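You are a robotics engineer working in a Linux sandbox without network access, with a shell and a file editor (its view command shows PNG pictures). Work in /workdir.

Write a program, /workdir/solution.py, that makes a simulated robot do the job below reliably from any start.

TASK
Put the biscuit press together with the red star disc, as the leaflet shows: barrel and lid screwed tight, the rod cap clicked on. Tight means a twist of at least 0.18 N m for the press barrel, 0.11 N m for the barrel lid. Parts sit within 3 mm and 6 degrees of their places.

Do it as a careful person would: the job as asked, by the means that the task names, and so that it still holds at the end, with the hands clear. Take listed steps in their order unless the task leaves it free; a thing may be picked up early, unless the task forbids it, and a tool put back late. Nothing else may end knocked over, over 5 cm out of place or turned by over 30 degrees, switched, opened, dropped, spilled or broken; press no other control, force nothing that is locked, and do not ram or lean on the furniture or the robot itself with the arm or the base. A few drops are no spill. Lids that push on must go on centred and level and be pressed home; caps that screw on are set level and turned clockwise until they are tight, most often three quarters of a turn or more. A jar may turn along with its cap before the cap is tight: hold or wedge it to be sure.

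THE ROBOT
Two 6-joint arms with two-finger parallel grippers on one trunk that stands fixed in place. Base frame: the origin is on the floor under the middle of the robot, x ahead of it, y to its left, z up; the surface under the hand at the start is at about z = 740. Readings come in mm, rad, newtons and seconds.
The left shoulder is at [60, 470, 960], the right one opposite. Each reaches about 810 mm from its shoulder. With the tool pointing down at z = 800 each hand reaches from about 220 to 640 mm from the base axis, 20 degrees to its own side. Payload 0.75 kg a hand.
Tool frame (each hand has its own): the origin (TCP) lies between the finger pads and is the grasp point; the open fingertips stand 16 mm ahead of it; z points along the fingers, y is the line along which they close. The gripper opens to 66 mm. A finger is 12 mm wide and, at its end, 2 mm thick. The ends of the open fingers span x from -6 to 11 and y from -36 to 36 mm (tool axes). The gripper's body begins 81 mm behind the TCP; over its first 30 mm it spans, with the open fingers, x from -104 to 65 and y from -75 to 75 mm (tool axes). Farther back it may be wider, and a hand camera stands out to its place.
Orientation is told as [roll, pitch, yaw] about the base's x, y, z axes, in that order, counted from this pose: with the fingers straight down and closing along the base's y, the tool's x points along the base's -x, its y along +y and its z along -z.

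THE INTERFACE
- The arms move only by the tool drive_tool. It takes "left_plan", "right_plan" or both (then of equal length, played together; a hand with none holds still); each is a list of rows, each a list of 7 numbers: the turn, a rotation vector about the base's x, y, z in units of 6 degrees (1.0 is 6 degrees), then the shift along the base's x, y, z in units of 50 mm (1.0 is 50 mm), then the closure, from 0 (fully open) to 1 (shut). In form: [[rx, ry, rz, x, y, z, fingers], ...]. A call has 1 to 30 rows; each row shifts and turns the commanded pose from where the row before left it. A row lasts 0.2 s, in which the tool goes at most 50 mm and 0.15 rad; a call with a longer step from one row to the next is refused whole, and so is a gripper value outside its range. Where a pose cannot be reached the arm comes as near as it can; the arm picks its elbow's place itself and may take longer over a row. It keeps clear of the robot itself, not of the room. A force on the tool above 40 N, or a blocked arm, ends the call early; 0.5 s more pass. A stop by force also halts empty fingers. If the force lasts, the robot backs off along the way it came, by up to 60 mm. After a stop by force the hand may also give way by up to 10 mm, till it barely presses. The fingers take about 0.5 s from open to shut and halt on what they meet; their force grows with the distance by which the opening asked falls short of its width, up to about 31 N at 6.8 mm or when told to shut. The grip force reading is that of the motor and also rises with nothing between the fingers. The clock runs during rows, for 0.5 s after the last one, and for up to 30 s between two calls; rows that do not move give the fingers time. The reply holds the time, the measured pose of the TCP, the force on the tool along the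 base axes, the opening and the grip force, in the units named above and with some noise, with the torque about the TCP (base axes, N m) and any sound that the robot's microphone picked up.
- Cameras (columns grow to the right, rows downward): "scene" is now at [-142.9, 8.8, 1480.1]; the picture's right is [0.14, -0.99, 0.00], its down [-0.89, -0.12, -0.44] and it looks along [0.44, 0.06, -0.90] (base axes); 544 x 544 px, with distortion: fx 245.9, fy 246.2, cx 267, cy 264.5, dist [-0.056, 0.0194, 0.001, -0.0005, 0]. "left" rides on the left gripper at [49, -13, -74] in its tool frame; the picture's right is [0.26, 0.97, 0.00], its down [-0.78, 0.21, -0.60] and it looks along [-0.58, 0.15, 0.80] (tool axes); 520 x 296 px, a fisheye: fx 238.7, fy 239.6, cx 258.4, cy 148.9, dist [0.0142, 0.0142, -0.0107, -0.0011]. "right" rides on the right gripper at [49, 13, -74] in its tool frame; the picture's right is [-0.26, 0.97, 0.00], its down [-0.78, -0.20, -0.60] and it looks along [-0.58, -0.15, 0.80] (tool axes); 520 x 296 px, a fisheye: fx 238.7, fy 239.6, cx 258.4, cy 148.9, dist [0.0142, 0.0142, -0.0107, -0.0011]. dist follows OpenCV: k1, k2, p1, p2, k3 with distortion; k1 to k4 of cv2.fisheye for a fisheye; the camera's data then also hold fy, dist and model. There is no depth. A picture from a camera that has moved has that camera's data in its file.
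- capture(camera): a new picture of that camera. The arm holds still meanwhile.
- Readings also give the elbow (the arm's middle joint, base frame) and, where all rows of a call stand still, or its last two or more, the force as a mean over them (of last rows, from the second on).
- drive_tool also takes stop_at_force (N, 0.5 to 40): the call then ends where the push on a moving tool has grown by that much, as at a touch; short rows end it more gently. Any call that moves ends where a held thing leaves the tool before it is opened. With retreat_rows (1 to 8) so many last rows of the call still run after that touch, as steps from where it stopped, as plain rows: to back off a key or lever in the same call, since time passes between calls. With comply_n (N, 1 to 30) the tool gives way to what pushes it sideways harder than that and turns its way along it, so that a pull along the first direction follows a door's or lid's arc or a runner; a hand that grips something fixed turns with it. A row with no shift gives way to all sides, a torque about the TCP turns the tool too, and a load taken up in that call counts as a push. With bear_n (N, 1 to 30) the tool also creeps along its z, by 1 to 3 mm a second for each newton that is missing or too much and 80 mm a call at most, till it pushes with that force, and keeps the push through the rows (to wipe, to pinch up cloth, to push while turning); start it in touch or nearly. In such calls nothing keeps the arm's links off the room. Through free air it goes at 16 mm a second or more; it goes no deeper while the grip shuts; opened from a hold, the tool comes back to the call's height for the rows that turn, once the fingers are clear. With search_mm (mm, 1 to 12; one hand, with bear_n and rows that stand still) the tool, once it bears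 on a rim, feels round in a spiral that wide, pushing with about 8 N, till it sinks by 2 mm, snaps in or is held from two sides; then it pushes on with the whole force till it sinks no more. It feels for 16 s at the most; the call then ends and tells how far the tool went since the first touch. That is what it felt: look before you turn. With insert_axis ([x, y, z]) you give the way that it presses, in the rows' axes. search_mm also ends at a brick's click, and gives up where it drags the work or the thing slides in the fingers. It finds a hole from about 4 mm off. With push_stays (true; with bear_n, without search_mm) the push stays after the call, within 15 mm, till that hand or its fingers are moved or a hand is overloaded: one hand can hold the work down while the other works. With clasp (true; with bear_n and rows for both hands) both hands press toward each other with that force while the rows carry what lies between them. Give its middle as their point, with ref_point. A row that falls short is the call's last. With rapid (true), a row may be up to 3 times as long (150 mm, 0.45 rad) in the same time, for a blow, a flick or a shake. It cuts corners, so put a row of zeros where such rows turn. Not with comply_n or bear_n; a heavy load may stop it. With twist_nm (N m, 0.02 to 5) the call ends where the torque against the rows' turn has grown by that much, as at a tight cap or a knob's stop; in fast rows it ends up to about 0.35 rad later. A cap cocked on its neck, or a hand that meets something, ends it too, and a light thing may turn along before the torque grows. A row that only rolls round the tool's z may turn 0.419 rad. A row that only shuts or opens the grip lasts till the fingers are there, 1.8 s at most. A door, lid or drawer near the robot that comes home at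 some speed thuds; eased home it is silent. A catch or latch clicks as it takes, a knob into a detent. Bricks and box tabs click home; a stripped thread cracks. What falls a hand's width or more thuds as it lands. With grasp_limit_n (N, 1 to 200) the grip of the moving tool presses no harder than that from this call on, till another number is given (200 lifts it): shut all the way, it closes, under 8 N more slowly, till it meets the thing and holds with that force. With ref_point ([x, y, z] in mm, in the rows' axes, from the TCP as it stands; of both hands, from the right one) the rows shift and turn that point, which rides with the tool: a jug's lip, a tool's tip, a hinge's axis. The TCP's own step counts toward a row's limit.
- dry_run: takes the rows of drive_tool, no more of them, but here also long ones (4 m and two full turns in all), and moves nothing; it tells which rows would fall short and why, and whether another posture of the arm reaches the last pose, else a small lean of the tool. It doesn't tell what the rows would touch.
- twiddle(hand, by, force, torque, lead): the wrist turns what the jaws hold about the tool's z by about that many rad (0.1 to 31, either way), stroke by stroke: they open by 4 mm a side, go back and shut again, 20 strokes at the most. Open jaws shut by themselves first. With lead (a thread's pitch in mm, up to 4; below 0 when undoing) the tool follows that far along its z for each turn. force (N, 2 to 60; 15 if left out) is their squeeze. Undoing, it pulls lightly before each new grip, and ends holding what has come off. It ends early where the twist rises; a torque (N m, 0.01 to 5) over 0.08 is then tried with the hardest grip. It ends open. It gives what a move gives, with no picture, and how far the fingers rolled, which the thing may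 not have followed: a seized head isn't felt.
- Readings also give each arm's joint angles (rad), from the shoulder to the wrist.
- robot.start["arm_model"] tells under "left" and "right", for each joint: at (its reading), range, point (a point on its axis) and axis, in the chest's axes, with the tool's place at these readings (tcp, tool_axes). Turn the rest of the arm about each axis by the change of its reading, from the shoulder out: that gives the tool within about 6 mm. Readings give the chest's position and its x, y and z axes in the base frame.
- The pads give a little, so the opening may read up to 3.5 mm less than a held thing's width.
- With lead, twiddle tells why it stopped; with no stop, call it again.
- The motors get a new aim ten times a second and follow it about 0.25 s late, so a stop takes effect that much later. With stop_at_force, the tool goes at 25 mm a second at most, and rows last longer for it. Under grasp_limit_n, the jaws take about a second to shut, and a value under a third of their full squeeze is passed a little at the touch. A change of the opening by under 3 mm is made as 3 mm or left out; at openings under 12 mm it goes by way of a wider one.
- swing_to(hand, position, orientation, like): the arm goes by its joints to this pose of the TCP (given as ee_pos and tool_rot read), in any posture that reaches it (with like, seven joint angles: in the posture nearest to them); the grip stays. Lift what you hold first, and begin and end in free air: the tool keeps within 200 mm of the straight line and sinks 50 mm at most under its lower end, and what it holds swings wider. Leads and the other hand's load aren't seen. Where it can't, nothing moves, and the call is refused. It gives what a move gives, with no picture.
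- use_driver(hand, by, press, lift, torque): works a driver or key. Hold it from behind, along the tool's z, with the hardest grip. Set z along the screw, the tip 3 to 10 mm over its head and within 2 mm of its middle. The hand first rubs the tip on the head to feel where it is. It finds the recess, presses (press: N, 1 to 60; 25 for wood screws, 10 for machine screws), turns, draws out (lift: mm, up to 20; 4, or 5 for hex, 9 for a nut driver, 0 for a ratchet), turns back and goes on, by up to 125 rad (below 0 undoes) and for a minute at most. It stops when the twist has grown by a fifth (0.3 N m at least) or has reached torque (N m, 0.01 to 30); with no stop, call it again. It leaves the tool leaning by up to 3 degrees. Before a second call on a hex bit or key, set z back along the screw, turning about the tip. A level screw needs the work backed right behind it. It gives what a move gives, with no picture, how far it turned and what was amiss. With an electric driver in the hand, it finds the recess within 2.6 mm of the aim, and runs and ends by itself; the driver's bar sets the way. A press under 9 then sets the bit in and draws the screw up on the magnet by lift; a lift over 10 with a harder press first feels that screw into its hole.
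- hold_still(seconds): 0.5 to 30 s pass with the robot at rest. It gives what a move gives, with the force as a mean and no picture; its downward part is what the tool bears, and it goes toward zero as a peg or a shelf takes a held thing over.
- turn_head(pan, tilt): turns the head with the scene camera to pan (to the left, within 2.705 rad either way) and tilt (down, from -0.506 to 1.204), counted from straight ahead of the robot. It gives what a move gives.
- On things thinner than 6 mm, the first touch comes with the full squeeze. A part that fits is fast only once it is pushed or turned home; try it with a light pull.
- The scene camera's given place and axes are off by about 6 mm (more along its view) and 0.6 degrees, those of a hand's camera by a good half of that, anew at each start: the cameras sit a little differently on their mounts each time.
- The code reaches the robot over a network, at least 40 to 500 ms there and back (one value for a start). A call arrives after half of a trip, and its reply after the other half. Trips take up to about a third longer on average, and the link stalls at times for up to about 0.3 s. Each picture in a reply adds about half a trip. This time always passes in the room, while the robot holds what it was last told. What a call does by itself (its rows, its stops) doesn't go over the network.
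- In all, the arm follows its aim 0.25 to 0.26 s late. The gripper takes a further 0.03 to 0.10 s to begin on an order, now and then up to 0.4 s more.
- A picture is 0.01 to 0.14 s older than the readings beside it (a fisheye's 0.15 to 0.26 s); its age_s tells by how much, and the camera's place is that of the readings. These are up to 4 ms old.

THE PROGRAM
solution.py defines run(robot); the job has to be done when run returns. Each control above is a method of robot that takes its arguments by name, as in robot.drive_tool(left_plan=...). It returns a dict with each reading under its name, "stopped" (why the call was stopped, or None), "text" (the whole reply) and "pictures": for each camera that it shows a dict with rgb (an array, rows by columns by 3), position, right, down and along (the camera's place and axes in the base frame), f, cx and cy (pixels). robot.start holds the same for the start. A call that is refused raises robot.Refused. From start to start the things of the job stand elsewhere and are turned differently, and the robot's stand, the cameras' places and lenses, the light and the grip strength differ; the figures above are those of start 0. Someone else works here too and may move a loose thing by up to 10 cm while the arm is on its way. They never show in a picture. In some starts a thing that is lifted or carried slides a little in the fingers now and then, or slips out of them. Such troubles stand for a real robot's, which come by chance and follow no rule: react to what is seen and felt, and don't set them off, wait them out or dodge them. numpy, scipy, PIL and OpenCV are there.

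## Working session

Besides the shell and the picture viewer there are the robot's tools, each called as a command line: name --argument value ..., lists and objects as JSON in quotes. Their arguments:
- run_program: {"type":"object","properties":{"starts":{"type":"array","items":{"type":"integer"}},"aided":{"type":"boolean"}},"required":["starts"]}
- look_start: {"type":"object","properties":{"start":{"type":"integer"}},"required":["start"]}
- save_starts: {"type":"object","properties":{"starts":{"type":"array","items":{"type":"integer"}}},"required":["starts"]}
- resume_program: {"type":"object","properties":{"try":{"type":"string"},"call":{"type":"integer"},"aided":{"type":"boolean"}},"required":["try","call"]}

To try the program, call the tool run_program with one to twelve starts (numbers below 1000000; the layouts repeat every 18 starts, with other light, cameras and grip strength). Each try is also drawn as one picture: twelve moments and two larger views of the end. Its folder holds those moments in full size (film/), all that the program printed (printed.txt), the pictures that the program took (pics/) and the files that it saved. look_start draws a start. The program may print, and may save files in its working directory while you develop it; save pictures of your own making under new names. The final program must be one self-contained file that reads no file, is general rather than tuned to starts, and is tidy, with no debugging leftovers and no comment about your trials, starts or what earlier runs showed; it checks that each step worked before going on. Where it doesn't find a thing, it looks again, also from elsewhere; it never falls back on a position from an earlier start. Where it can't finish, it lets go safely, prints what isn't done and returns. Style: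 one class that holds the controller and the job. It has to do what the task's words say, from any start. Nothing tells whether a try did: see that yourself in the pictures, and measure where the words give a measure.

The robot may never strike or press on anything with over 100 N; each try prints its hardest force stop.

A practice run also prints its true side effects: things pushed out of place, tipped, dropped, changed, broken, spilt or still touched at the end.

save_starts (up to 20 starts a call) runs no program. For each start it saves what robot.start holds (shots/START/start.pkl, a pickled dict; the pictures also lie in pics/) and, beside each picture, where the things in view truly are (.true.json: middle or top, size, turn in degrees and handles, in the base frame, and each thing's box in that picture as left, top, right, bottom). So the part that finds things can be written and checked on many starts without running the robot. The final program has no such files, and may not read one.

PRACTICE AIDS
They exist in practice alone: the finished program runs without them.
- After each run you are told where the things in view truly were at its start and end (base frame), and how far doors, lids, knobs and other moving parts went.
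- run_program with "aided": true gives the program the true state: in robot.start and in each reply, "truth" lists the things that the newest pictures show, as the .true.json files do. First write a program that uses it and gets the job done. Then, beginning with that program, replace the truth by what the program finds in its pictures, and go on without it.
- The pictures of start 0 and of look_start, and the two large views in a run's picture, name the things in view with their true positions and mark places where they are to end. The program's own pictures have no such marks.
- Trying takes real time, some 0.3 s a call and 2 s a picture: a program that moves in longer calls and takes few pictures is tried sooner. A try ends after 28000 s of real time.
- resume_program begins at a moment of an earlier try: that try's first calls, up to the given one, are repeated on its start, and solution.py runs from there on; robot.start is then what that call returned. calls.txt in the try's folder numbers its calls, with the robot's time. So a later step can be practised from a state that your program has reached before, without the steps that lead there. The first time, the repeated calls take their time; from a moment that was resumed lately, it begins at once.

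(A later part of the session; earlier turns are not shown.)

```bash
cd /workdir && cat src/c_est.py src/d_motion.py
```

```text
class PressAssembler:
    """The controller and the job.

    A Kalman filter holds the joints' zero errors, the cameras' mounts and the pose of every part.
    It is fed by fitting the parts' outlines to the edges in the hand cameras' pictures.
    """

    def __init__(self, robot):
        self.robot = robot
        self.random = np.random.default_rng(1)
        self.covariance = np.zeros((0, 0))
        self.arms, self.bodies = {}, {}
        self.bare_table, self.table_colours = None, {}
        self.base, self.base_placed, self.snapped = "ring", False, False
        for hand, side in zip(HANDS, (-1, 1)):
            start = robot.start
            self.arms[hand] = Record(
                shoulder=np.add(start["arm_model"][hand]["point"][1], start["chest position"]),
                signs=np.array([side, 1, 1, side, 1, side]), q=None, aim=None, bias=SAG.copy(),
                closure=0.0, hold=None, error=np.zeros(12), at=self.add_states(np.r_[ZERO_ERROR, JOINT_DRIFT]))
            self.put(hand + " camera", hand, CAMERA_MOUNTS[hand], np.diag([3.5] * 3 + [0.3 * DEG] * 3)**2)
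        self.read(robot.start)
        for arm in self.arms.values():
            arm.aim = arm.q

    # ---- Estimation

    def add_states(self, spread):
        first = len(self.covariance)
        self.covariance = np.pad(self.covariance, (0, len(spread)))
        self.covariance[first:, first:] = np.diag(np.square(spread))
        return slice(first, first + len(spread))

    def put(self, name, parent, local, doubt, play=None):
        """Forgets what was known of a body and sets it at a pose in its parent's frame.

        Its play is the covariance of a small move that it may make unnoticed.
        """
        at = self.bodies[name].at if name in self.bodies else self.add_states(np.zeros(6))
        self.covariance[at] = self.covariance[:, at] = 0
        self.bodies[name] = Record(parent=parent, local=local, at=at, evidence=0, views={},
                                   play=free_play(name) if play is None else play)
        self.loosen(name, doubt)

    def loosen(self, name, doubt):
        at = self.bodies[name].at
        self.covariance[at, at] += doubt

    def frame(self, name):
        """A frame's pose in the base frame, and its twist for a change of each state."""
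        twists = np.zeros((6, len(self.covariance)))
        if name is None:
            return np.eye(4), twists
        if name in HANDS:
            arm = self.arms[name]
            q = arm.q + arm.error[:6] + arm.error[6:]
            twists[:, arm.at] = np.tile(joint_twists(arm.shoulder, q), 2)
            return forward(arm.shoulder, q), twists
        body = self.bodies[name]
        parent, twists = self.frame(body.parent)
        twists[:, body.at] += adjoint(parent @ body.local)
        return parent @ body.local, twists

    def where(self, name):
        return self.frame(name)[0]

    def relative(self, name, reference):
        """A body's pose seen from another frame, and how each state shifts and turns it."""
        (body, body_twists), (origin, origin_twists) = self.frame(name), self.frame(reference)
        return inverse(origin) @ body, adjoint(inverse(body)) @ (body_twists - origin_twists)

    def attach(self, name, parent):
        """Lets a body ride on another frame from now on."""
        body = self.bodies[name]
        body.local, sensitivity = self.relative(name, parent)
        change = np.eye(len(self.covariance))
        change[body.at] = sensitivity
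        self.covariance = change @ self.covariance @ change.T
        body.parent = parent

    def merge(self, names, whole):
        """From now on some parts are one body, which has the frame of the first."""
        self.bodies[whole], *_ = [self.bodies.pop(name) for name in names]
        self.bodies[whole].views = {}
        for name in self.riders(names[0]):
            self.bodies[name].parent = whole
        if self.base in names:
            self.base = whole

    def riders(self, parent):
        return [name for name, body in self.bodies.items() if body.parent == parent and name in PROFILES]

    def stack(self):
        return [self.base] + self.riders(self.base)

    def middle(self, name):
        return carry(self.where(name), UP[None] * HEIGHT[name] / 2)[0]

    def correct(self, name, reference, measured, information):
        """Fuses a measurement of a body's pose in a reference frame."""
        total = np.zeros(len(self.covariance))
        for _ in range(3):
            expected, sensitivity = self.relative(name, reference)
            spread = self.covariance @ sensitivity.T
            gain = spread @ np.linalg.solve(np.eye(6) + information @ sensitivity @ spread, information)
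            step = gain @ (difference(expected, measured) + sensitivity @ total) - total
            total += step
            for arm in self.arms.values():
                arm.error += step[arm.at]
            for body in self.bodies.values():
                body.local = body.local @ nudge(step[body.at])
        self.covariance -= gain @ spread.T
        self.covariance = (self.covariance + self.covariance.T) / 2

    def read(self, reply):
        """Takes in a reply's readings; the finer tool pose sharpens the coarse joint angles."""
        self.reply = reply
        self.snapped |= "snap" in str(reply.get("heard"))
        for hand, arm in self.arms.items():
            q = np.delete(reply[hand + "_joint angles"], 2) * arm.signs
            tool = pose(Rotation.from_euler("xyz", reply[hand + "_tool_rot"]).as_matrix() @ TOOL_DOWN,
                        reply[hand + "_ee_pos"])
            q = self.refine_joints(hand, q, tool)
            if arm.q is not None:
                keep = np.ones(len(self.covariance))
                keep[arm.at][6:] = np.exp(-max(np.abs(q - arm.q).max() - 0.003, 0) / 1.2)
                arm.error *= keep[arm.at]
                self.covariance *= np.outer(keep, keep)
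                self.covariance[arm.at, arm.at][6:, 6:] += np.diag(JOINT_DRIFT**2 * (1 - keep[arm.at][6:]**2))
            arm.q, arm.width = q, reply[hand + "_width"]

    def refine_joints(self, hand, q, tool):
        shoulder = self.arms[hand].shoulder
        near = forward(shoulder, q)
        weights = np.array([1, 1, 1, 250, 250, 250])
        rates = weights[:, None] * (adjoint(inverse(near)) @ joint_twists(shoulder, q))
        gap = weights * difference(near, tool)
        return q + np.linalg.solve(rates.T @ rates + 2e3 * np.eye(6), rates.T @ gap)

    # ---- Vision

    def take_picture(self, hand, shot=None):
        picture = develop(shot or self.robot.capture(camera=hand)["pictures"][hand])
        arm = self.arms[hand]
        arm.q = self.refine_joints(hand, arm.q, picture.given @ inverse(CAMERA_MOUNTS[hand]))
        picture.hand, picture.camera = hand, hand + " camera"
        return picture

    def blockers(self, name, reference, hand=None):
        """The parts and the hands' pieces that may hide a part, in a reference frame."""
        origin = inverse(self.where(reference))
        parts = [(PROFILES[other], inverse(origin @ self.where(other)))
                 for other in self.bodies if other in PROFILES and other != name]
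        pieces = []
        for side, arm in self.arms.items():
            own = hand_pieces(arm.width)[:2 if side == hand else None]
            pieces += [(carry(origin @ self.where(side), corners), 1.2 if side == hand else 2.5)
                       for corners in own]
        return parts, pieces

    def model_edges(self, picture, name, seen, blockers):
        """The visible edge points of a body at pose `seen`: pixels, normals and pixel rates."""
        if name in PROFILES:
            eye = inverse(seen)[:3, 3]
            points, tangents, outward = outline(PROFILES[name], eye, 2 / picture.f)
            clear = ~behind_part(PROFILES[name], points + 0.2 * outward, eye)
            if picture.filtered:  # only the silhouette is left
                clear &= ~behind_part(PROFILES[name], points + 0.2 * outward, 2 * points - eye)
            points, tangents, outward = points[clear], tangents[clear], outward[clear]
        else:
            ends = np.stack([LEAFLET, np.roll(LEAFLET, 1, axis=0)], 1)
            if name in HANDS:
                ends = FINGER_EDGES + (0, self.arms[name].width / 2, 0)
                ends = np.concatenate([ends, ends * (1, -1, 1)])
            points = np.linspace(ends[:, 0], ends[:, 1], 62)[1:-1].reshape(-1, 3)
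            tangents, outward = np.tile(unit(ends[:, 1] - ends[:, 0]), (60, 1)), 0
        if name not in HANDS:
            lifted = carry(seen, points + 0.3 * outward)
            hidden = np.zeros(len(points), bool)
            for profile, into in blockers[0]:
                hidden |= behind_part(profile, carry(into, lifted), into[:3, 3])
            for corners, margin in blockers[1]:
                hidden |= behind_piece(corners, lifted, np.zeros(3), margin)
            points, tangents = points[~hidden], tangents[~hidden]
        pixels = project(picture, carry(seen, points))
        inside = in_picture(picture, pixels)
        points, tangents, pixels = points[inside], tangents[inside], pixels[inside]
        rates = np.stack([project(picture, carry(seen, points + 0.05 * axis)) - pixels
                          for axis in np.eye(3)], -1) / 0.05
        normals = unit((rates @ tangents[..., None])[..., 0])[:, ::-1] * (-1, 1)
        return pixels, normals, np.concatenate([rates, np.cross(points[:, None], rates)], -1)

    def search(self, picture, edges, covariance):
        """The few likely pose changes that lay the model's edges best on the picture's."""
        some = self.random.permutation(len(edges[0]))[:150]
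        pixels, normals, rates = (values[some] for values in edges)
        variances, axes = np.linalg.eigh(covariance)
        basis = axes * np.sqrt(np.maximum(variances, 0))
        rates = rates @ basis
        across = (normals[..., None] * rates).sum(1)
        local = np.linalg.cholesky(np.linalg.inv(across.T @ across / len(across) + 2 * np.eye(6)))
        layer = np.round(np.arctan2(normals[:, 1], normals[:, 0]) * 12 / np.pi).astype(int) % 12

        def merit(trials, level):
            maps = picture.maps[level]
            u, v = (np.clip(pixels[:, i] + trials @ rates[:, i].T + 0.5, 0, maps.shape[2 - i] - 1).astype(int)
                    for i in (0, 1))
            return maps[layer, v, u].mean(-1) - 0.004 * (trials**2).sum(-1)

        trials = 1.1 * self.random.normal(size=(4000, 6))
        trials[0] = 0
        trials = trials[np.argsort(-merit(trials, 0))[:30]]
        for level, size in ((0, 1.2), (0, 0.8), (0, 0.6), (1, 0.6), (1, 0.4), (1, 0.3)):
            near = trials[:, None] + size * self.random.normal(size=(len(trials), 30, 6)) @ local.T
            near[:, 0] = trials
            merits = merit(near, level)
            trials = near[np.arange(len(near)), merits.argmax(1)]
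        chosen = []
        for trial in trials[np.argsort(-merits.max(1))]:
            if all(np.abs(across @ (trial - other)).max() > 1.5 for other in chosen):
                chosen.append(trial)
        return [basis @ trial for trial in chosen[:3]]

    def match(self, picture, name, expected, covariance):
        """Fits a body to the picture near its expected pose; None if too little of it can show."""
        if name == "disc" and name not in self.riders(self.base):  # the ring mirrors its red
            picture = red_only(picture)
        blockers = self.blockers(name, picture.camera, picture.hand)
        edges = self.model_edges(picture, name, expected, blockers)
        if len(edges[0]) < 15:
            return None
        prior = np.linalg.inv(covariance)
        fits = []
        for change in self.search(picture, edges, covariance):
            seen = expected @ nudge(change)
            for reach in (3, 2, 2):
                pixels, normals, rates = self.model_edges(picture, name, seen, blockers)
                if len(pixels) < 15:
                    break
                rates = (normals[..., None] * rates).sum(1)
                offsets, weights = edge_candidates(picture, pixels, normals, reach)
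                pull, step = prior @ difference(seen, expected), np.zeros(6)
                for noise in np.geomspace(reach / 2.5, 0.5, 6):
                    votes = weights * np.exp(-((offsets - (rates @ step)[:, None]) / noise)**2 / 2)
                    trust = (votes.sum(1) + 0.15) * noise**2
                    information = (rates.T * votes.sum(1) / trust) @ rates
                    step = np.linalg.solve(information + prior,
                                           rates.T @ ((votes * offsets).sum(1) / trust) + pull)
                seen = seen @ nudge(step)
            else:
                away = difference(expected, seen)
                score = votes.max(1).sum() / (max(len(votes), 0.8 * len(edges[0])) + 8)
                fits.append(Record(pose=seen, information=information, score=score, count=len(votes), pixels=pixels,
                                   normals=normals, support=votes.max(1), merit=score - 0.004 * away @ prior @ away))
        return max(fits, key=lambda fit: fit.merit, default=None)

    def sight_edges(self, picture, name, size, turn_size):
        """Fits the straight edges of the open fingers or the leaflet, which are good to a shift and a turn."""
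        expected, sensitivity = self.relative(name, picture.camera)
        floor = np.diag([size] * 3 + [turn_size] * 3)**2
        fit = self.match(picture, name, expected, sensitivity @ self.covariance @ sensitivity.T + floor)
        self.last_fit = fit
        if fit and fit.score > 0.5 and fit.count > 50:
            self.correct(name, picture.camera, fit.pose, with_noise(fit.information, floor))

    def track(self, picture, name):
        """Fits a part where it is thought to be, and farther off only if it fits clearly better there."""
        body = self.bodies[name]
        expected, sensitivity = self.relative(name, picture.camera)
        doubt = sensitivity @ self.covariance @ sensitivity.T
        view = self.same_view(picture, name, expected)
        best, best_merit = None, -np.inf
        for size, handicap in ((0.3, 0), (1.2, 0.05), (4, 0.1)):
            fit = self.match(picture, name, expected, doubt + size**2 * body.play)
            if fit and fit.merit - handicap > best_merit and (best is None or fit.count >= MANY_POINTS):
                best, best_merit = fit, fit.merit - handicap
            if best is None or best.count < MANY_POINTS or best.score > (0.88 * view.score if view else 0.55):
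                break
        self.last_fit = best
        return best

    def same_view(self, picture, name, seen):
        """The last view of a part by this camera, if it was from about the same place."""
        view, eye = self.bodies[name].views.get(picture.hand), inverse(seen)[:3, 3]
        return view if view and np.linalg.norm(eye - view.eye) < 0.1 * np.linalg.norm(eye) else None

    def observe(self, picture, name):
        """Updates a part from a picture. False if it should show but doesn't, None if it can't show."""
        fit = self.track(picture, name)
        if fit and fit.score > LEAST_SCORE and self.fuse(picture, name, fit):
            if name == "cap" and not self.entered(name) and self.shows_hole(picture, fit.pose):
                self.turn_cap_over()
            return True
        return False if fit and fit.count > 60 else None

    def shows_hole(self, picture, seen):
        """Whether the cap's hole shows in what is taken for its top, which has to face up to the light."""
        top = seen @ shift(z=HEIGHT["cap"])
        eye = inverse(top)[:3, 3]
        middle, rim = shades(picture, top, (1.5, 6.3))
        self.trace('cap top', self.where("cap")[2, 2], eye[2] * picture.f / (eye @ eye), np.percentile(middle, 30), rim.min(), np.median(rim))
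        return (self.where("cap")[2, 2] > 0.8 and eye[2] * picture.f > 0.4 * eye @ eye and rim.min() > 12
                and np.percentile(middle, 30) < min(0.9 * rim.min(), 0.65 * np.median(rim)))

    def turn_cap_over(self):
        """The cap's outline doesn't tell its ends apart, and they have turned out to be mixed up."""
        cap = self.bodies["cap"]
        self.put("cap", cap.parent, cap.local @ CAP_OVER, free_play("cap"))
        self.bodies["cap"].evidence = SURE_EVIDENCE
        raise RuntimeError("the cap is the wrong way up")

    def fuse(self, picture, name, fit):
        """Takes in a fit, unless it can't be right. One that comes as a surprise means that the part has strayed.

        A fit's errors stay the same as long as the viewpoint does, so they are states of the filter too.
        """
        body, image = self.bodies[name], f"{name} in the {picture.camera}"
        middle = adjoint(shift(z=HEIGHT[name] / 2))
        eye = inverse(fit.pose)[:3, 3]
        sight = eye - UP * HEIGHT[name] / 2
        pixel = np.linalg.norm(sight) / picture.f
        noise = np.diag([0.2 * pixel] * 3 + [0.005 + 0.5 * pixel / max(RADIUS[name], HEIGHT[name] / 2)] * 3)**2
        noise[:3, :3] += np.outer(sight, sight) * (0.003 + 0.4 * pixel / max(RADIUS[name], 10))**2
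        noise = middle @ noise @ middle.T + 2 * np.linalg.inv(fit.information + np.linalg.inv(4 * free_play(name)))
        if not self.same_view(picture, name, fit.pose):
            self.put(image, name, np.eye(4), noise)
            body.views[picture.hand] = Record(eye=eye, score=fit.score)
        view = body.views[picture.hand]
        view.score += 0.5 * (fit.score - view.score)
        information = with_noise(fit.information, 0.15 * noise)
        expected, sensitivity = self.relative(image, picture.camera)
        away, before = difference(expected, fit.pose), self.covariance.copy()
        for size in (0.3, 0.8, 2, 5, 12)[:None if fit.count >= MANY_POINTS else 2]:
            surprise = away @ with_noise(information, sensitivity @ self.covariance @ sensitivity.T) @ away
            fit.surprise = getattr(fit, 'surprise', surprise)
            if surprise < 25:
                self.correct(image, picture.camera, fit.pose, information)
                return True
            self.loosen(name, size**2 * body.play)
        self.covariance = before
        return False

    def look(self, hand, names):
        picture = self.take_picture(hand)
        return {name: self.observe(picture, name) for name in names}

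    # ---- Motion

    def send(self, hand, rows):
        for first in range(0, len(rows), 30):
            self.read(self.robot.drive_tool(**{hand + "_plan": rows[first:first + 30]}))
            if self.reply["stopped"]:
                break
        return self.reply["stopped"]

    def aim_along(self, hand, aims):
        """Moves the joints' aims through the given ones, a row for each."""
        arm = self.arms[hand]
        poses = forward(arm.shoulder, np.array([arm.aim, *aims]))
        rows = []
        for a, b in zip(poses, poses[1:]):
            spin, step = turn_vector(b[:3, :3] @ a[:3, :3].T), b[:3, 3] - a[:3, 3]
            count = int(max(np.linalg.norm(spin) / 0.145, np.linalg.norm(step) / 48)) + 1
            rows += [[*(spin / (6 * DEG * count)).tolist(), *(step / (50 * count)).tolist(), arm.closure]] * count
        stopped = self.send(hand, rows)
        arm.aim = arm.q + arm.bias if stopped else aims[-1]
        return stopped

    def drive(self, hand, path, touching=False, load=0.0):
        """Leads the joints along a path of readings, aiming ahead by what their friction takes up.

        In free air the aim returns to the middle of the dead band at the end, so the arm can't creep.
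        """
        arm = self.arms[hand]
        path = np.vstack([arm.q, path])
        bands = dead_band(arm.shoulder, path)
        leads = [np.clip(arm.aim - arm.q - arm.bias, -bands[0], bands[0])]
        for step, band in zip(np.diff(path, axis=0), bands[1:]):
            leads.append(np.where(np.abs(step) > 2e-4, np.sign(step) * band, leads[-1]))
        aims = list(path + arm.bias + np.array([leads[1], *leads[1:]]) + load)
        aims += [aims[-1]] * 2 + [aims[-1] if touching else path[-1] + arm.bias]
        stopped = self.aim_along(hand, aims)
        if not stopped and not touching:
            lag = aims[-2] - arm.q
            moved = (np.abs(arm.q - path[0]) > 2e-3) & ((arm.q - path[0]) * leads[-1] > 0)
            bias = lag - np.where(moved, leads[-1], np.clip(lag - arm.bias, -bands[-1], bands[-1]))
            gain = np.where(moved & (np.abs(path[-1] - path[0]).max() < 0.15), 0.4, 1)
            bias = arm.bias + gain * (bias - arm.bias)
            arm.bias = np.clip(bias, SAG - 0.035, SAG + 0.035)
            arm.aim = arm.aim + arm.bias - bias
        return stopped

    def relax(self, hand):
        """Takes the load off a hand that presses on something."""
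        arm = self.arms[hand]
        self.aim_along(hand, np.linspace(arm.aim, arm.q + arm.bias, 4)[1:])

    def rates(self, hand, point):
        """3 x 6: how a point that rides with the tool moves for a turn of each joint."""
        return (adjoint(shift(*-point)) @ self.frame(hand)[1][:, self.arms[hand].at][:, :6])[:3]

    def share(self, hand, point):
        """How far each joint's aim must lead it for a push of one newton straight down at a point."""
        return -self.rates(hand, point)[2] * 1e-3 / STIFFNESS

    def push(self, hand):
        return self.reply[hand + "_ft_force"][2]

    def press(self, hand, point, force, lowest):
        """Presses straight down at a point, each joint by its share, until the tool sinks to a height."""
        arm = self.arms[hand]
        share = self.share(hand, point)
        for _ in range(12):
            missing = force - self.push(hand)
            if missing < 0.1 * force or self.where(hand)[2, 3] < lowest:
                break
            aim = arm.aim + share * min(missing, 10 if self.push(hand) < 18 else 5)
            if self.aim_along(hand, [(arm.aim + aim) / 2] + [aim] * 4):
                break

    def postures(self, hand, tools):
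        """The joint readings (..., 2, 6) that bring the tool to true poses, and how well they suit."""
        arm = self.arms[hand]
        true = solve_arm(arm.shoulder, tools)
        q = true - arm.error[:6]
        wrist = tools[..., :3, 3] - HAND_LENGTH * tools[..., :3, 2] - arm.shoulder
        span = np.linalg.norm(wrist, axis=-1)[..., None]
        room = np.minimum(q - JOINT_LOW, JOINT_HIGH - q).min(-1)
        bend = np.abs(true[..., 4])
        cost = (np.maximum(span - 550, 0) / 25)**2 + (np.maximum(0.5 - bend, 0) / 0.15)**2
        cost += (np.maximum(0.35 - room, 0) / 0.2)**2 + 0.25 * np.maximum(np.abs(q[..., 3]) - 1, 0)**2
        cramped = np.linalg.norm(wrist[..., :2], axis=-1)[..., None] < 170
        return q, np.where((span > 597) | (room < 0.06) | (bend < 0.12) | cramped, np.inf, cost)

    def nearest_posture(self, hand, tool, near):
        both = self.postures(hand, tool)[0]
        both += 2 * np.pi * np.round((near - both) / (2 * np.pi))
        return both[np.abs(both - near).sum(1).argmin()]

    def line(self, hand, target, speed=10.0, touching=False, load=0.0):
        """Moves the tool straight to a true pose, by `speed` mm a row."""
        arm, start = self.arms[hand], self.where(hand)
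        gap = difference(start, target)
        count = int(max(np.linalg.norm(gap[:3]), 100 * np.linalg.norm(gap[3:])) / speed) + 1
        path = [arm.q]
        for share in np.arange(1, count + 1) / count:
            path.append(self.nearest_posture(hand, start @ nudge(share * gap), path[-1] + arm.error[6:])
                        - arm.error[6:])
        return self.drive(hand, np.clip(path[1:], JOINT_LOW, JOINT_HIGH), touching, load)

    def trim(self, hand, target, point, tolerance, height_weight=0.4):
        """Takes out what is left between tool and target at a point of the tool, by few joints."""
        arm = self.arms[hand]
        weights = np.array([1, 1, height_weight, 25, 25, 8])
        for _ in range(8):
            tool, twists = self.frame(hand)
            here, there = carry(tool, point[None])[0], carry(target, point[None])[0]
            gap = weights * np.r_[there - here, turn_vector(target[:3, :3] @ tool[:3, :3].T)]
            if np.linalg.norm(gap[:2]) < tolerance and np.linalg.norm(gap[2:]) < tolerance + 0.5:
                return
            rates = weights[:, None] * (adjoint(shift(*-here)) @ twists[:, arm.at][:, :6])
            for joints in ([3, 4], [0, 3, 4, 5], [0, 1, 3, 4, 5], [0, 2, 3, 4, 5], list(range(6))):
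                step = np.zeros(6)
                step[joints] = np.linalg.lstsq(rates[:, joints], gap, rcond=None)[0]
                left = gap - rates @ step
                if np.linalg.norm(left[:2]) < tolerance / 2 and np.linalg.norm(left[2:]) < tolerance + 0.3:
                    break
            step *= np.abs(step) > 7e-4
            self.drive(hand, np.clip(arm.q + step * min(1, 0.1 / (np.abs(step).max() + 1e-9)),
                                     JOINT_LOW, JOINT_HIGH))

    def swing(self, hand, q):
        """Goes by the joints; the robot's own swing takes the wrist through its straight posture."""
        arm = self.arms[hand]
        path = np.linspace(arm.q, q, int(np.abs(q - arm.q).max() / 0.06) + 2)[1:]
        straight = np.flatnonzero(np.abs(path[:, 4]) < 0.15)
        if len(straight):
            if straight[0]:
                self.drive(hand, path[:straight[0]])
            last = min(straight[-1] + 1, len(path) - 1)
            for i in [*range(straight[0] + 6, last, 6), last]:
                self.swing_by_robot(hand, path[i])
            path = path[last:]
        return self.drive(hand, path)

    def swing_by_robot(self, hand, q):
        arm = self.arms[hand]
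        q = q + arm.bias
        tool = forward(arm.shoulder, q)
        orientation = Rotation.from_matrix(tool[:3, :3] @ TOOL_DOWN).as_euler("xyz")
        self.read(self.robot.swing_to(hand=hand, position=tool[:3, 3].tolist(), orientation=orientation.tolist(),
                                      like=np.insert(q * arm.signs, 2, 0).tolist()))
        arm.aim = q

    def set_fingers(self, hand, width):
        arm, closure = self.arms[hand], float(np.clip(1 - width / OPEN, 0, 1))
        if closure != arm.closure:
            arm.closure = closure
            self.send(hand, [[0.0] * 6 + [closure]] * 3)
```

```bash
cd /workdir && cat src/e_plan.py; cat src/x_dev.py
```

```text
    # ---- Planning

    def obstacles(self, hand, ignore=(), other_arm=True, drop=0.0):
        """Points on everything that a hand has to keep clear of; the other hand is about to go down by `drop`."""
        ignore = {hand, *self.riders(hand), *ignore}
        points = [carry(self.where(name), SKINS[name]) for name, body in self.bodies.items()
                  if name in SKINS and not {name, body.parent} & ignore]
        points.append(np.linspace((PLATE_X, -600, PLATE_Z), (PLATE_X, 600, PLATE_Z), 120))
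        if other_arm:
            arm = self.arms[OTHER[hand]]
            for corners in hand_pieces(arm.width):
                edges = np.linspace(corners[:, None], corners[None], 5).reshape(-1, 3)
                edges = carry(self.where(OTHER[hand]), np.unique(edges.round(), axis=0))
                points += [edges - UP * depth for depth in np.linspace(0, drop, 1 + int(np.ceil(drop / 35)))]
            elbow, wrist, _, _ = links(arm.shoulder, arm.q)
            points += [np.linspace(elbow, wrist, 10) + 45 * way for way in np.vstack([np.eye(3), -np.eye(3)])]
        return np.vstack(points)

    def clearance(self, tools, width, points, load=None, floor=BOARD_Z):
        """The least gap at each tool pose; the hand's body has to keep 10 mm more than the fingers."""
        pieces = hand_pieces(width) + ([] if load is None else [load])
        gaps = np.full(len(tools), 60.0)
        for i, corners in enumerate(pieces):
            extra = 10 if 2 <= i < 2 + len(HAND_BOXES) else 0
            placed = carry(tools, corners)
            gaps = np.minimum(gaps, placed[..., 2].min(1) - (BOARD_Z if extra else floor) - extra)
            gaps = np.minimum(gaps, np.maximum(placed[..., 0] - PLATE_X, placed[..., 2] - PLATE_Z).min(1) - 10)
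            planes = np.unique(ConvexHull(corners).equations.round(3), axis=0).astype(np.float32)
            for k in np.flatnonzero(gaps > -5):
                near = points[((points > placed[k].min(0) - 40) & (points < placed[k].max(0) + 40)).all(1)]
                if len(near):
                    local = (near - tools[k, :3, 3]) @ tools[k, :3, :3]
                    gaps[k] = min(gaps[k], (local @ planes[:, :3].T + planes[:, 3]).max(1).min() - extra)
        return gaps

    def load(self, hand):
        for name in self.riders(hand):
            return carry(self.bodies[name].local, drum(RADIUS[name], 0, HEIGHT[name]))

    def home(self, hand):
        side = np.sign(self.arms[hand].shoulder[1])
        return np.array([-side * 0.5, -0.55, 2.1, 0.0, 1.45, 0.0])

    def route(self, hand, goal):
        """The postures on a way to a goal that is clear of everything known, or None."""
        arm = self.arms[hand]
        points, load = self.obstacles(hand), self.load(hand)

        def gaps(path):
            return self.clearance(forward(arm.shoulder, path + arm.error[:6]), arm.width, points, load)

        def raised(q, rise):
            tool = forward(arm.shoulder, q + arm.error[:6])
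            inward = unit((arm.shoulder - tool[:3, 3]) * (1, 1, 0))
            lifted = self.nearest_posture(hand, shift(*(rise * (UP + 0.35 * inward))) @ tool, q)
            return np.clip(lifted, JOINT_LOW, JOINT_HIGH)

        routes = [[]] + [route for rise in (40, 90, 150) for route in (
            [raised(arm.q, rise)], [raised(goal, rise)], [raised(arm.q, rise), raised(goal, rise)])]
        for _ in range(40):
            middle = raised(arm.q + (goal - arm.q) * self.random.random(6), 80)
            middle[:3] += (self.home(hand) - middle)[:3] * self.random.random(3)
            routes.append([raised(arm.q, 60 * self.random.random()), middle,
                           raised(goal, 60 * self.random.random())])
        ends = gaps(np.array([arm.q, goal]))
        best = (-np.inf, None)
        for route in routes:
            stops = [arm.q, *route, goal]
            path = np.vstack([np.linspace(a, b, int(np.abs((b - a) * (3, 3, 3, 1.5, 1.5, 1)).max() / 0.12) + 2)
                              for a, b in zip(stops, stops[1:])])
            tips = forward(arm.shoulder, path)[:, :3, 3]
            needed = np.minimum(np.min([ends[i] - 1 + 0.15 * np.linalg.norm(tips - tips[-i], axis=1)
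                                        for i in (0, 1)], axis=0), 20)
            best = max(best, ((gaps(path) - needed).min(), stops[1:]), key=lambda option: option[0])
            if best[0] > 0:
                break
        return best[1] if best[0] > -10 else None

    def follow(self, hand, route):
        if route is None:
            raise RuntimeError(f"there is no clear way for the {hand} hand")
        for q in route:
            if self.swing(hand, q):
                raise RuntimeError(f"the {hand} arm was stopped on its way")

    def travel(self, hand, goal):
        self.follow(hand, self.route(hand, goal))

    def park(self, hand):
        if np.abs(self.arms[hand].q - self.home(hand))[:3].max() > 0.1:
            self.travel(hand, np.r_[self.home(hand)[:5], np.clip(self.arms[hand].q[5], -0.5, 0.5)])

    def make_room(self, hand, point):
        other = OTHER[hand]
        if np.linalg.norm((self.where(other)[:3, 3] - point)[:2]) < 330:
            self.park(other)

    def rate_poses(self, hand, stages, width, points, floor=BOARD_Z):
        """Costs of short moves, each given as its tool poses (stage, move, 4, 4), and their first postures."""
        q, cost = self.postures(hand, stages)
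        cost = cost.max(0) + np.where(np.abs(np.diff(q, axis=0)).max((0, 3), initial=0) > 1.2, np.inf, 0)
        cost += 0.1 * np.abs(q[0] - self.arms[hand].q)[..., 3:].sum(-1)
        q, cost = q[0, np.arange(len(cost)), cost.argmin(1)], cost.min(1)
        for tools in stages[::-1]:
            live = np.flatnonzero(np.isfinite(cost))
            gaps = self.clearance(tools[live], width, points, floor=floor)
            cost[live] += np.where(gaps < 0, np.inf, 4 * np.exp(-np.abs(gaps) / 4)) / len(stages)
        return q, cost

    def watch(self, hand, target, bearing, weight, distances=(135, 165, 200, 250), leans=(10, 22, 34, 46, 58),
              drop=0.0):
        """Brings a hand's camera to look at a point from about a bearing, past the other hand; False if it can't."""
        way, lean, distance = (grid.ravel() for grid in np.meshgrid(
            np.arange(0, 360, 12) * DEG, np.array(leans) * DEG, distances))
        camera = self.bodies[hand + " camera"].local[:3, 3]
        sight = unit([-0.45, -camera[1] / 110, 0.89])
        rotation = turn(way[:, None] * UP) @ TOOL_DOWN @ turn(lean[:, None] * (0, -1, 0))
        tools = pose(rotation, target) @ pose(position=-camera - distance[:, None] * sight)
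        eyes = carry(tools, camera[None])[:, 0]
        q, cost = self.rate_poses(hand, tools[None], OPEN + 24, self.obstacles(hand, drop=drop))
        cost += (distance / 110)**2 + ((lean - np.mean(leans) * DEG) / (25 * DEG))**2
        cost += 20 * (eyes[:, 0] < PLATE_X + 10)
        cost += weight * angle((eyes - target)[:, :2], (np.cos(bearing), np.sin(bearing)))**2
        for corners in hand_pieces(self.arms[OTHER[hand]].width)[2:]:
            cost += 20 * behind_piece(carry(self.where(OTHER[hand]), corners), eyes, target, 8)
        self.set_fingers(hand, OPEN)
        for _ in range(4):
            best = cost.argmin()
            route = self.route(hand, q[best]) if np.isfinite(cost[best]) else None
            if route is not None:
                self.follow(hand, route)
                return True
            cost[np.linalg.norm(eyes - eyes[best], axis=1) < 50] = np.inf
        return False


import pickle, time, copy, traceback
np.set_printoptions(precision=1, suppress=True, linewidth=220)
TN = {'biscuit press foot ring': 'ring', 'red star disc': 'disc', 'piston': 'piston', 'press barrel': 'barrel', 'barrel lid': 'lid', 'wooden palm grip': 'grip', 'rod cap': 'cap', 'plunger rod': 'rod', 'leaflet': 'leaflet', 'yellow round disc': 'yellow disc', 'blue flower disc': 'blue disc'}


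LOG = open('log.txt', 'w', buffering=1)


def note(*a):
    print(*a, file=LOG)


class Spy:
    def __init__(s, robot):
        s.robot, s.n, s.start, s.Refused, s.truth, s.calls = robot, 0, robot.start, robot.Refused, {}, []
        s.note(robot.start)

    def note(s, r):
        for t in r.get('truth') or []:
            if t['name'] in TN: s.truth[TN[t['name']]] = t

    def __getattr__(s, k):
        def f(**kw):
            s.n += 1
            r = getattr(s.robot, k)(**kw); s.note(r)
            s.calls.append((s.n, k, kw, {a: b for a, b in r.items() if a != 'pictures'}))
            if r.get('stopped'): note(f'  #{s.n} {k} STOPPED', r['stopped'], '|', r['text'][:200].replace('\n', ' '))
            for line in r.get('text', '').split('\n'):
                if any(w in line.lower() for w in ('sound', 'heard', 'click', 'thud', 'crack')): note(f'  #{s.n} SOUND', line[:200])
            return r
        return f


class Dev(PressAssembler):
    def __init__(s, robot):
        s.views, s.states, s.t0, s.points = [], [], time.time(), {}
        super().__init__(Spy(robot))

    def say(s, *a):
        note(f'#{s.robot.n} t{s.reply["time"]:.0f}', *[round(float(x), 2) if isinstance(x, float) else x for x in a])

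    def trace(s, *a):
        if a[0] == 'CHECKPOINT':
            s.compare(*([n for n in s.bodies if n in PROFILES] if a[1] == 'survey' else s.stack())); s.checkpoint(a[1])
        else: s.flush(); s.say(*a)
        if a[0] == 'SETBACK' and type(a[2]) is not RuntimeError: note('ODD', traceback.format_exc())
        if a[0] == 'SETBACK': s.points[f'setback{s.robot.n}'] = (s.robot.n, s.snapshot())

    def restage(s, name, places):
        s.say('RESTAGE', name); super().restage(name, places)

    def find_loose(s, name):
        s.say('FIND', name); super().find_loose(name)

    def sight_edges(s, picture, name, *a):
        super().sight_edges(picture, name, *a)
        if s.last_fit is not None: s.fits.append((name, s.last_fit.score > GOOD_SCORE, s.last_fit, np.zeros(6)))

    def find_on_press(s, name):
        r = super().find_on_press(name); f = s.last_fit
        if f is not None: s.fits.append((name, r, f, np.zeros(6)))
        s.flush(); return r

    def plan_grasp(s, name, holds, places, part=None):
        p = super().plan_grasp(name, holds, places, part)
        if getattr(s, 'loud', 0): s.say('plan', name, p.hand, f'cost {p.cost:.1f} lean {p.lean / DEG:.0f} h {p.hold.height} w {p.width}', p.q)
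        return p

    def approach(s, *a):
        s.loud = True
        try: return super().approach(*a)
        finally: s.loud = False

    def grip(s, hand, name):
        d = s.relative(name, hand)[0]; hold = s.arms[hand].hold
        s.say('grip', name, 'at', carry(d, hold.height * UP[None])[0] - hold.point, 'axis', d[:3, 2] / DEG)
        try: super().grip(hand, name)
        finally: s.say('   width', s.arms[hand].width, s.reply[hand + '_grasp_force'])

    def detect(s, picture, name, least=LEAST_EVIDENCE):
        r = super().detect(picture, name, least)
        if r:
            s.fits.append((name, r, s.last_fit, np.zeros(6))); s.say('detected', name, '%.2f' % s.bodies[name].evidence, s.where(name)[:3, 3], 'tilt %.0f' % (angle(s.where(name)[:3, 2], UP) / DEG))
        return r

    def true(s, *names):
        return [(n, t['centre'], t['tilt'], t['yaw']) for n in names for t in [s.robot.truth.get(n)] if t]

    def snapshot(s):
        return copy.deepcopy({k: v for k, v in s.__dict__.items() if k not in ('robot', 'points', 'views', 'states', 'last_fit', 'reply', 'pic', 'fits', 'bare_table')})

    def take_picture(s, hand, shot=None):
        s.flush()
        p = super().take_picture(hand, shot); s.pic, s.fits = p, []
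        s.states.append(dict(n=s.robot.n, hand=hand, state=s.snapshot(), shot={k: v for k, v in vars(p).items() if k not in ('smooth', 'maps', 'given', 'hand', 'camera', 'edges', 'classes', 'red', 'filtered')}, truth=dict(s.robot.truth), fits=s.fits))
        return p

    def observe(s, picture, name):
        before = s.relative(name, picture.camera)[0]
        r = super().observe(picture, name); f = s.last_fit
        if f is not None:
            d = difference(before @ shift(z=HEIGHT[name] / 2), f.pose @ shift(z=HEIGHT[name] / 2))
            s.fits.append((name, r, f, d))
        return r

    def flush(s):
        if getattr(s, 'pic', None) is None or not s.fits: return
        s.say(s.pic.hand[0], ' | '.join(f"{n}{'' if r else '?' if r is None else '!'} {f.score:.2f}/{f.count} d{np.linalg.norm(d[:3]):.1f},{np.linalg.norm(d[3:5]) / DEG:.1f} s{getattr(f, 'surprise', 0):.0f}" for n, r, f, d in s.fits))
        s.pic = None

    def look(s, *a, **k):
        r = super().look(*a, **k); s.flush(); return r

    def compare(s, *names):
        for n in names:
            T = s.where(n); t = s.robot.truth.get({'racked rod': 'rod', 'open press': 'ring', 'closed press': 'ring', 'plunger': 'rod'}.get(n, n))
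            rel = inverse(s.where(s.base)) @ T if s.base in s.bodies else T
            s.say('   ', n, 'est', carry(T, UP[None] * HEIGHT[n] / 2)[0], 'tilt %.1f' % (angle(T[:3, 2], UP) / DEG), 'rel', rel[:3, 3], 'true', t and (t['centre'], t['tilt'], t['yaw']))

    def checkpoint(s, tag):
        s.flush(); s.say('CHECKPOINT', tag); s.points[tag] = (s.robot.n, s.snapshot())

    @classmethod
    def resume(cls, robot, folder, tag=None, n=None):
        s = cls.__new__(cls); L = pickle.load(open(f'/workdir/runs/{folder}/log.pkl', 'rb'))
        s.views, s.states, s.t0, s.points = [], [], time.time(), {}
        k, state = L['points'][tag] if tag else (n, next((x['state'] for x in L['states'] if x['n'] == n), L['end']))
        s.__dict__.update(state); s.t0 = time.time(); s.robot = Spy(robot); s.robot.n = k
        s.bare_table = L['maps']; s.read(robot.start)
        for a in s.arms.values():
            if getattr(a, 'hold', None): a.hold = next((h for h in sum(HOLDS.values(), []) if (h.radius, h.height, h.leans) == (a.hold.radius, a.hold.height, a.hold.leans)), a.hold)
        return s

    def done(s):
        s.flush()
        pickle.dump(dict(states=s.states, calls=s.robot.calls, end=s.snapshot(), points=s.points, maps=s.bare_table), open('log.pkl', 'wb'))
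        note('real', round(time.time() - s.t0), 'cpu', round(time.process_time()), 'pics', len(s.states), 'errors', {h: (a.error[:6] / DEG).round(1).tolist() for h, a in s.arms.items()})
```

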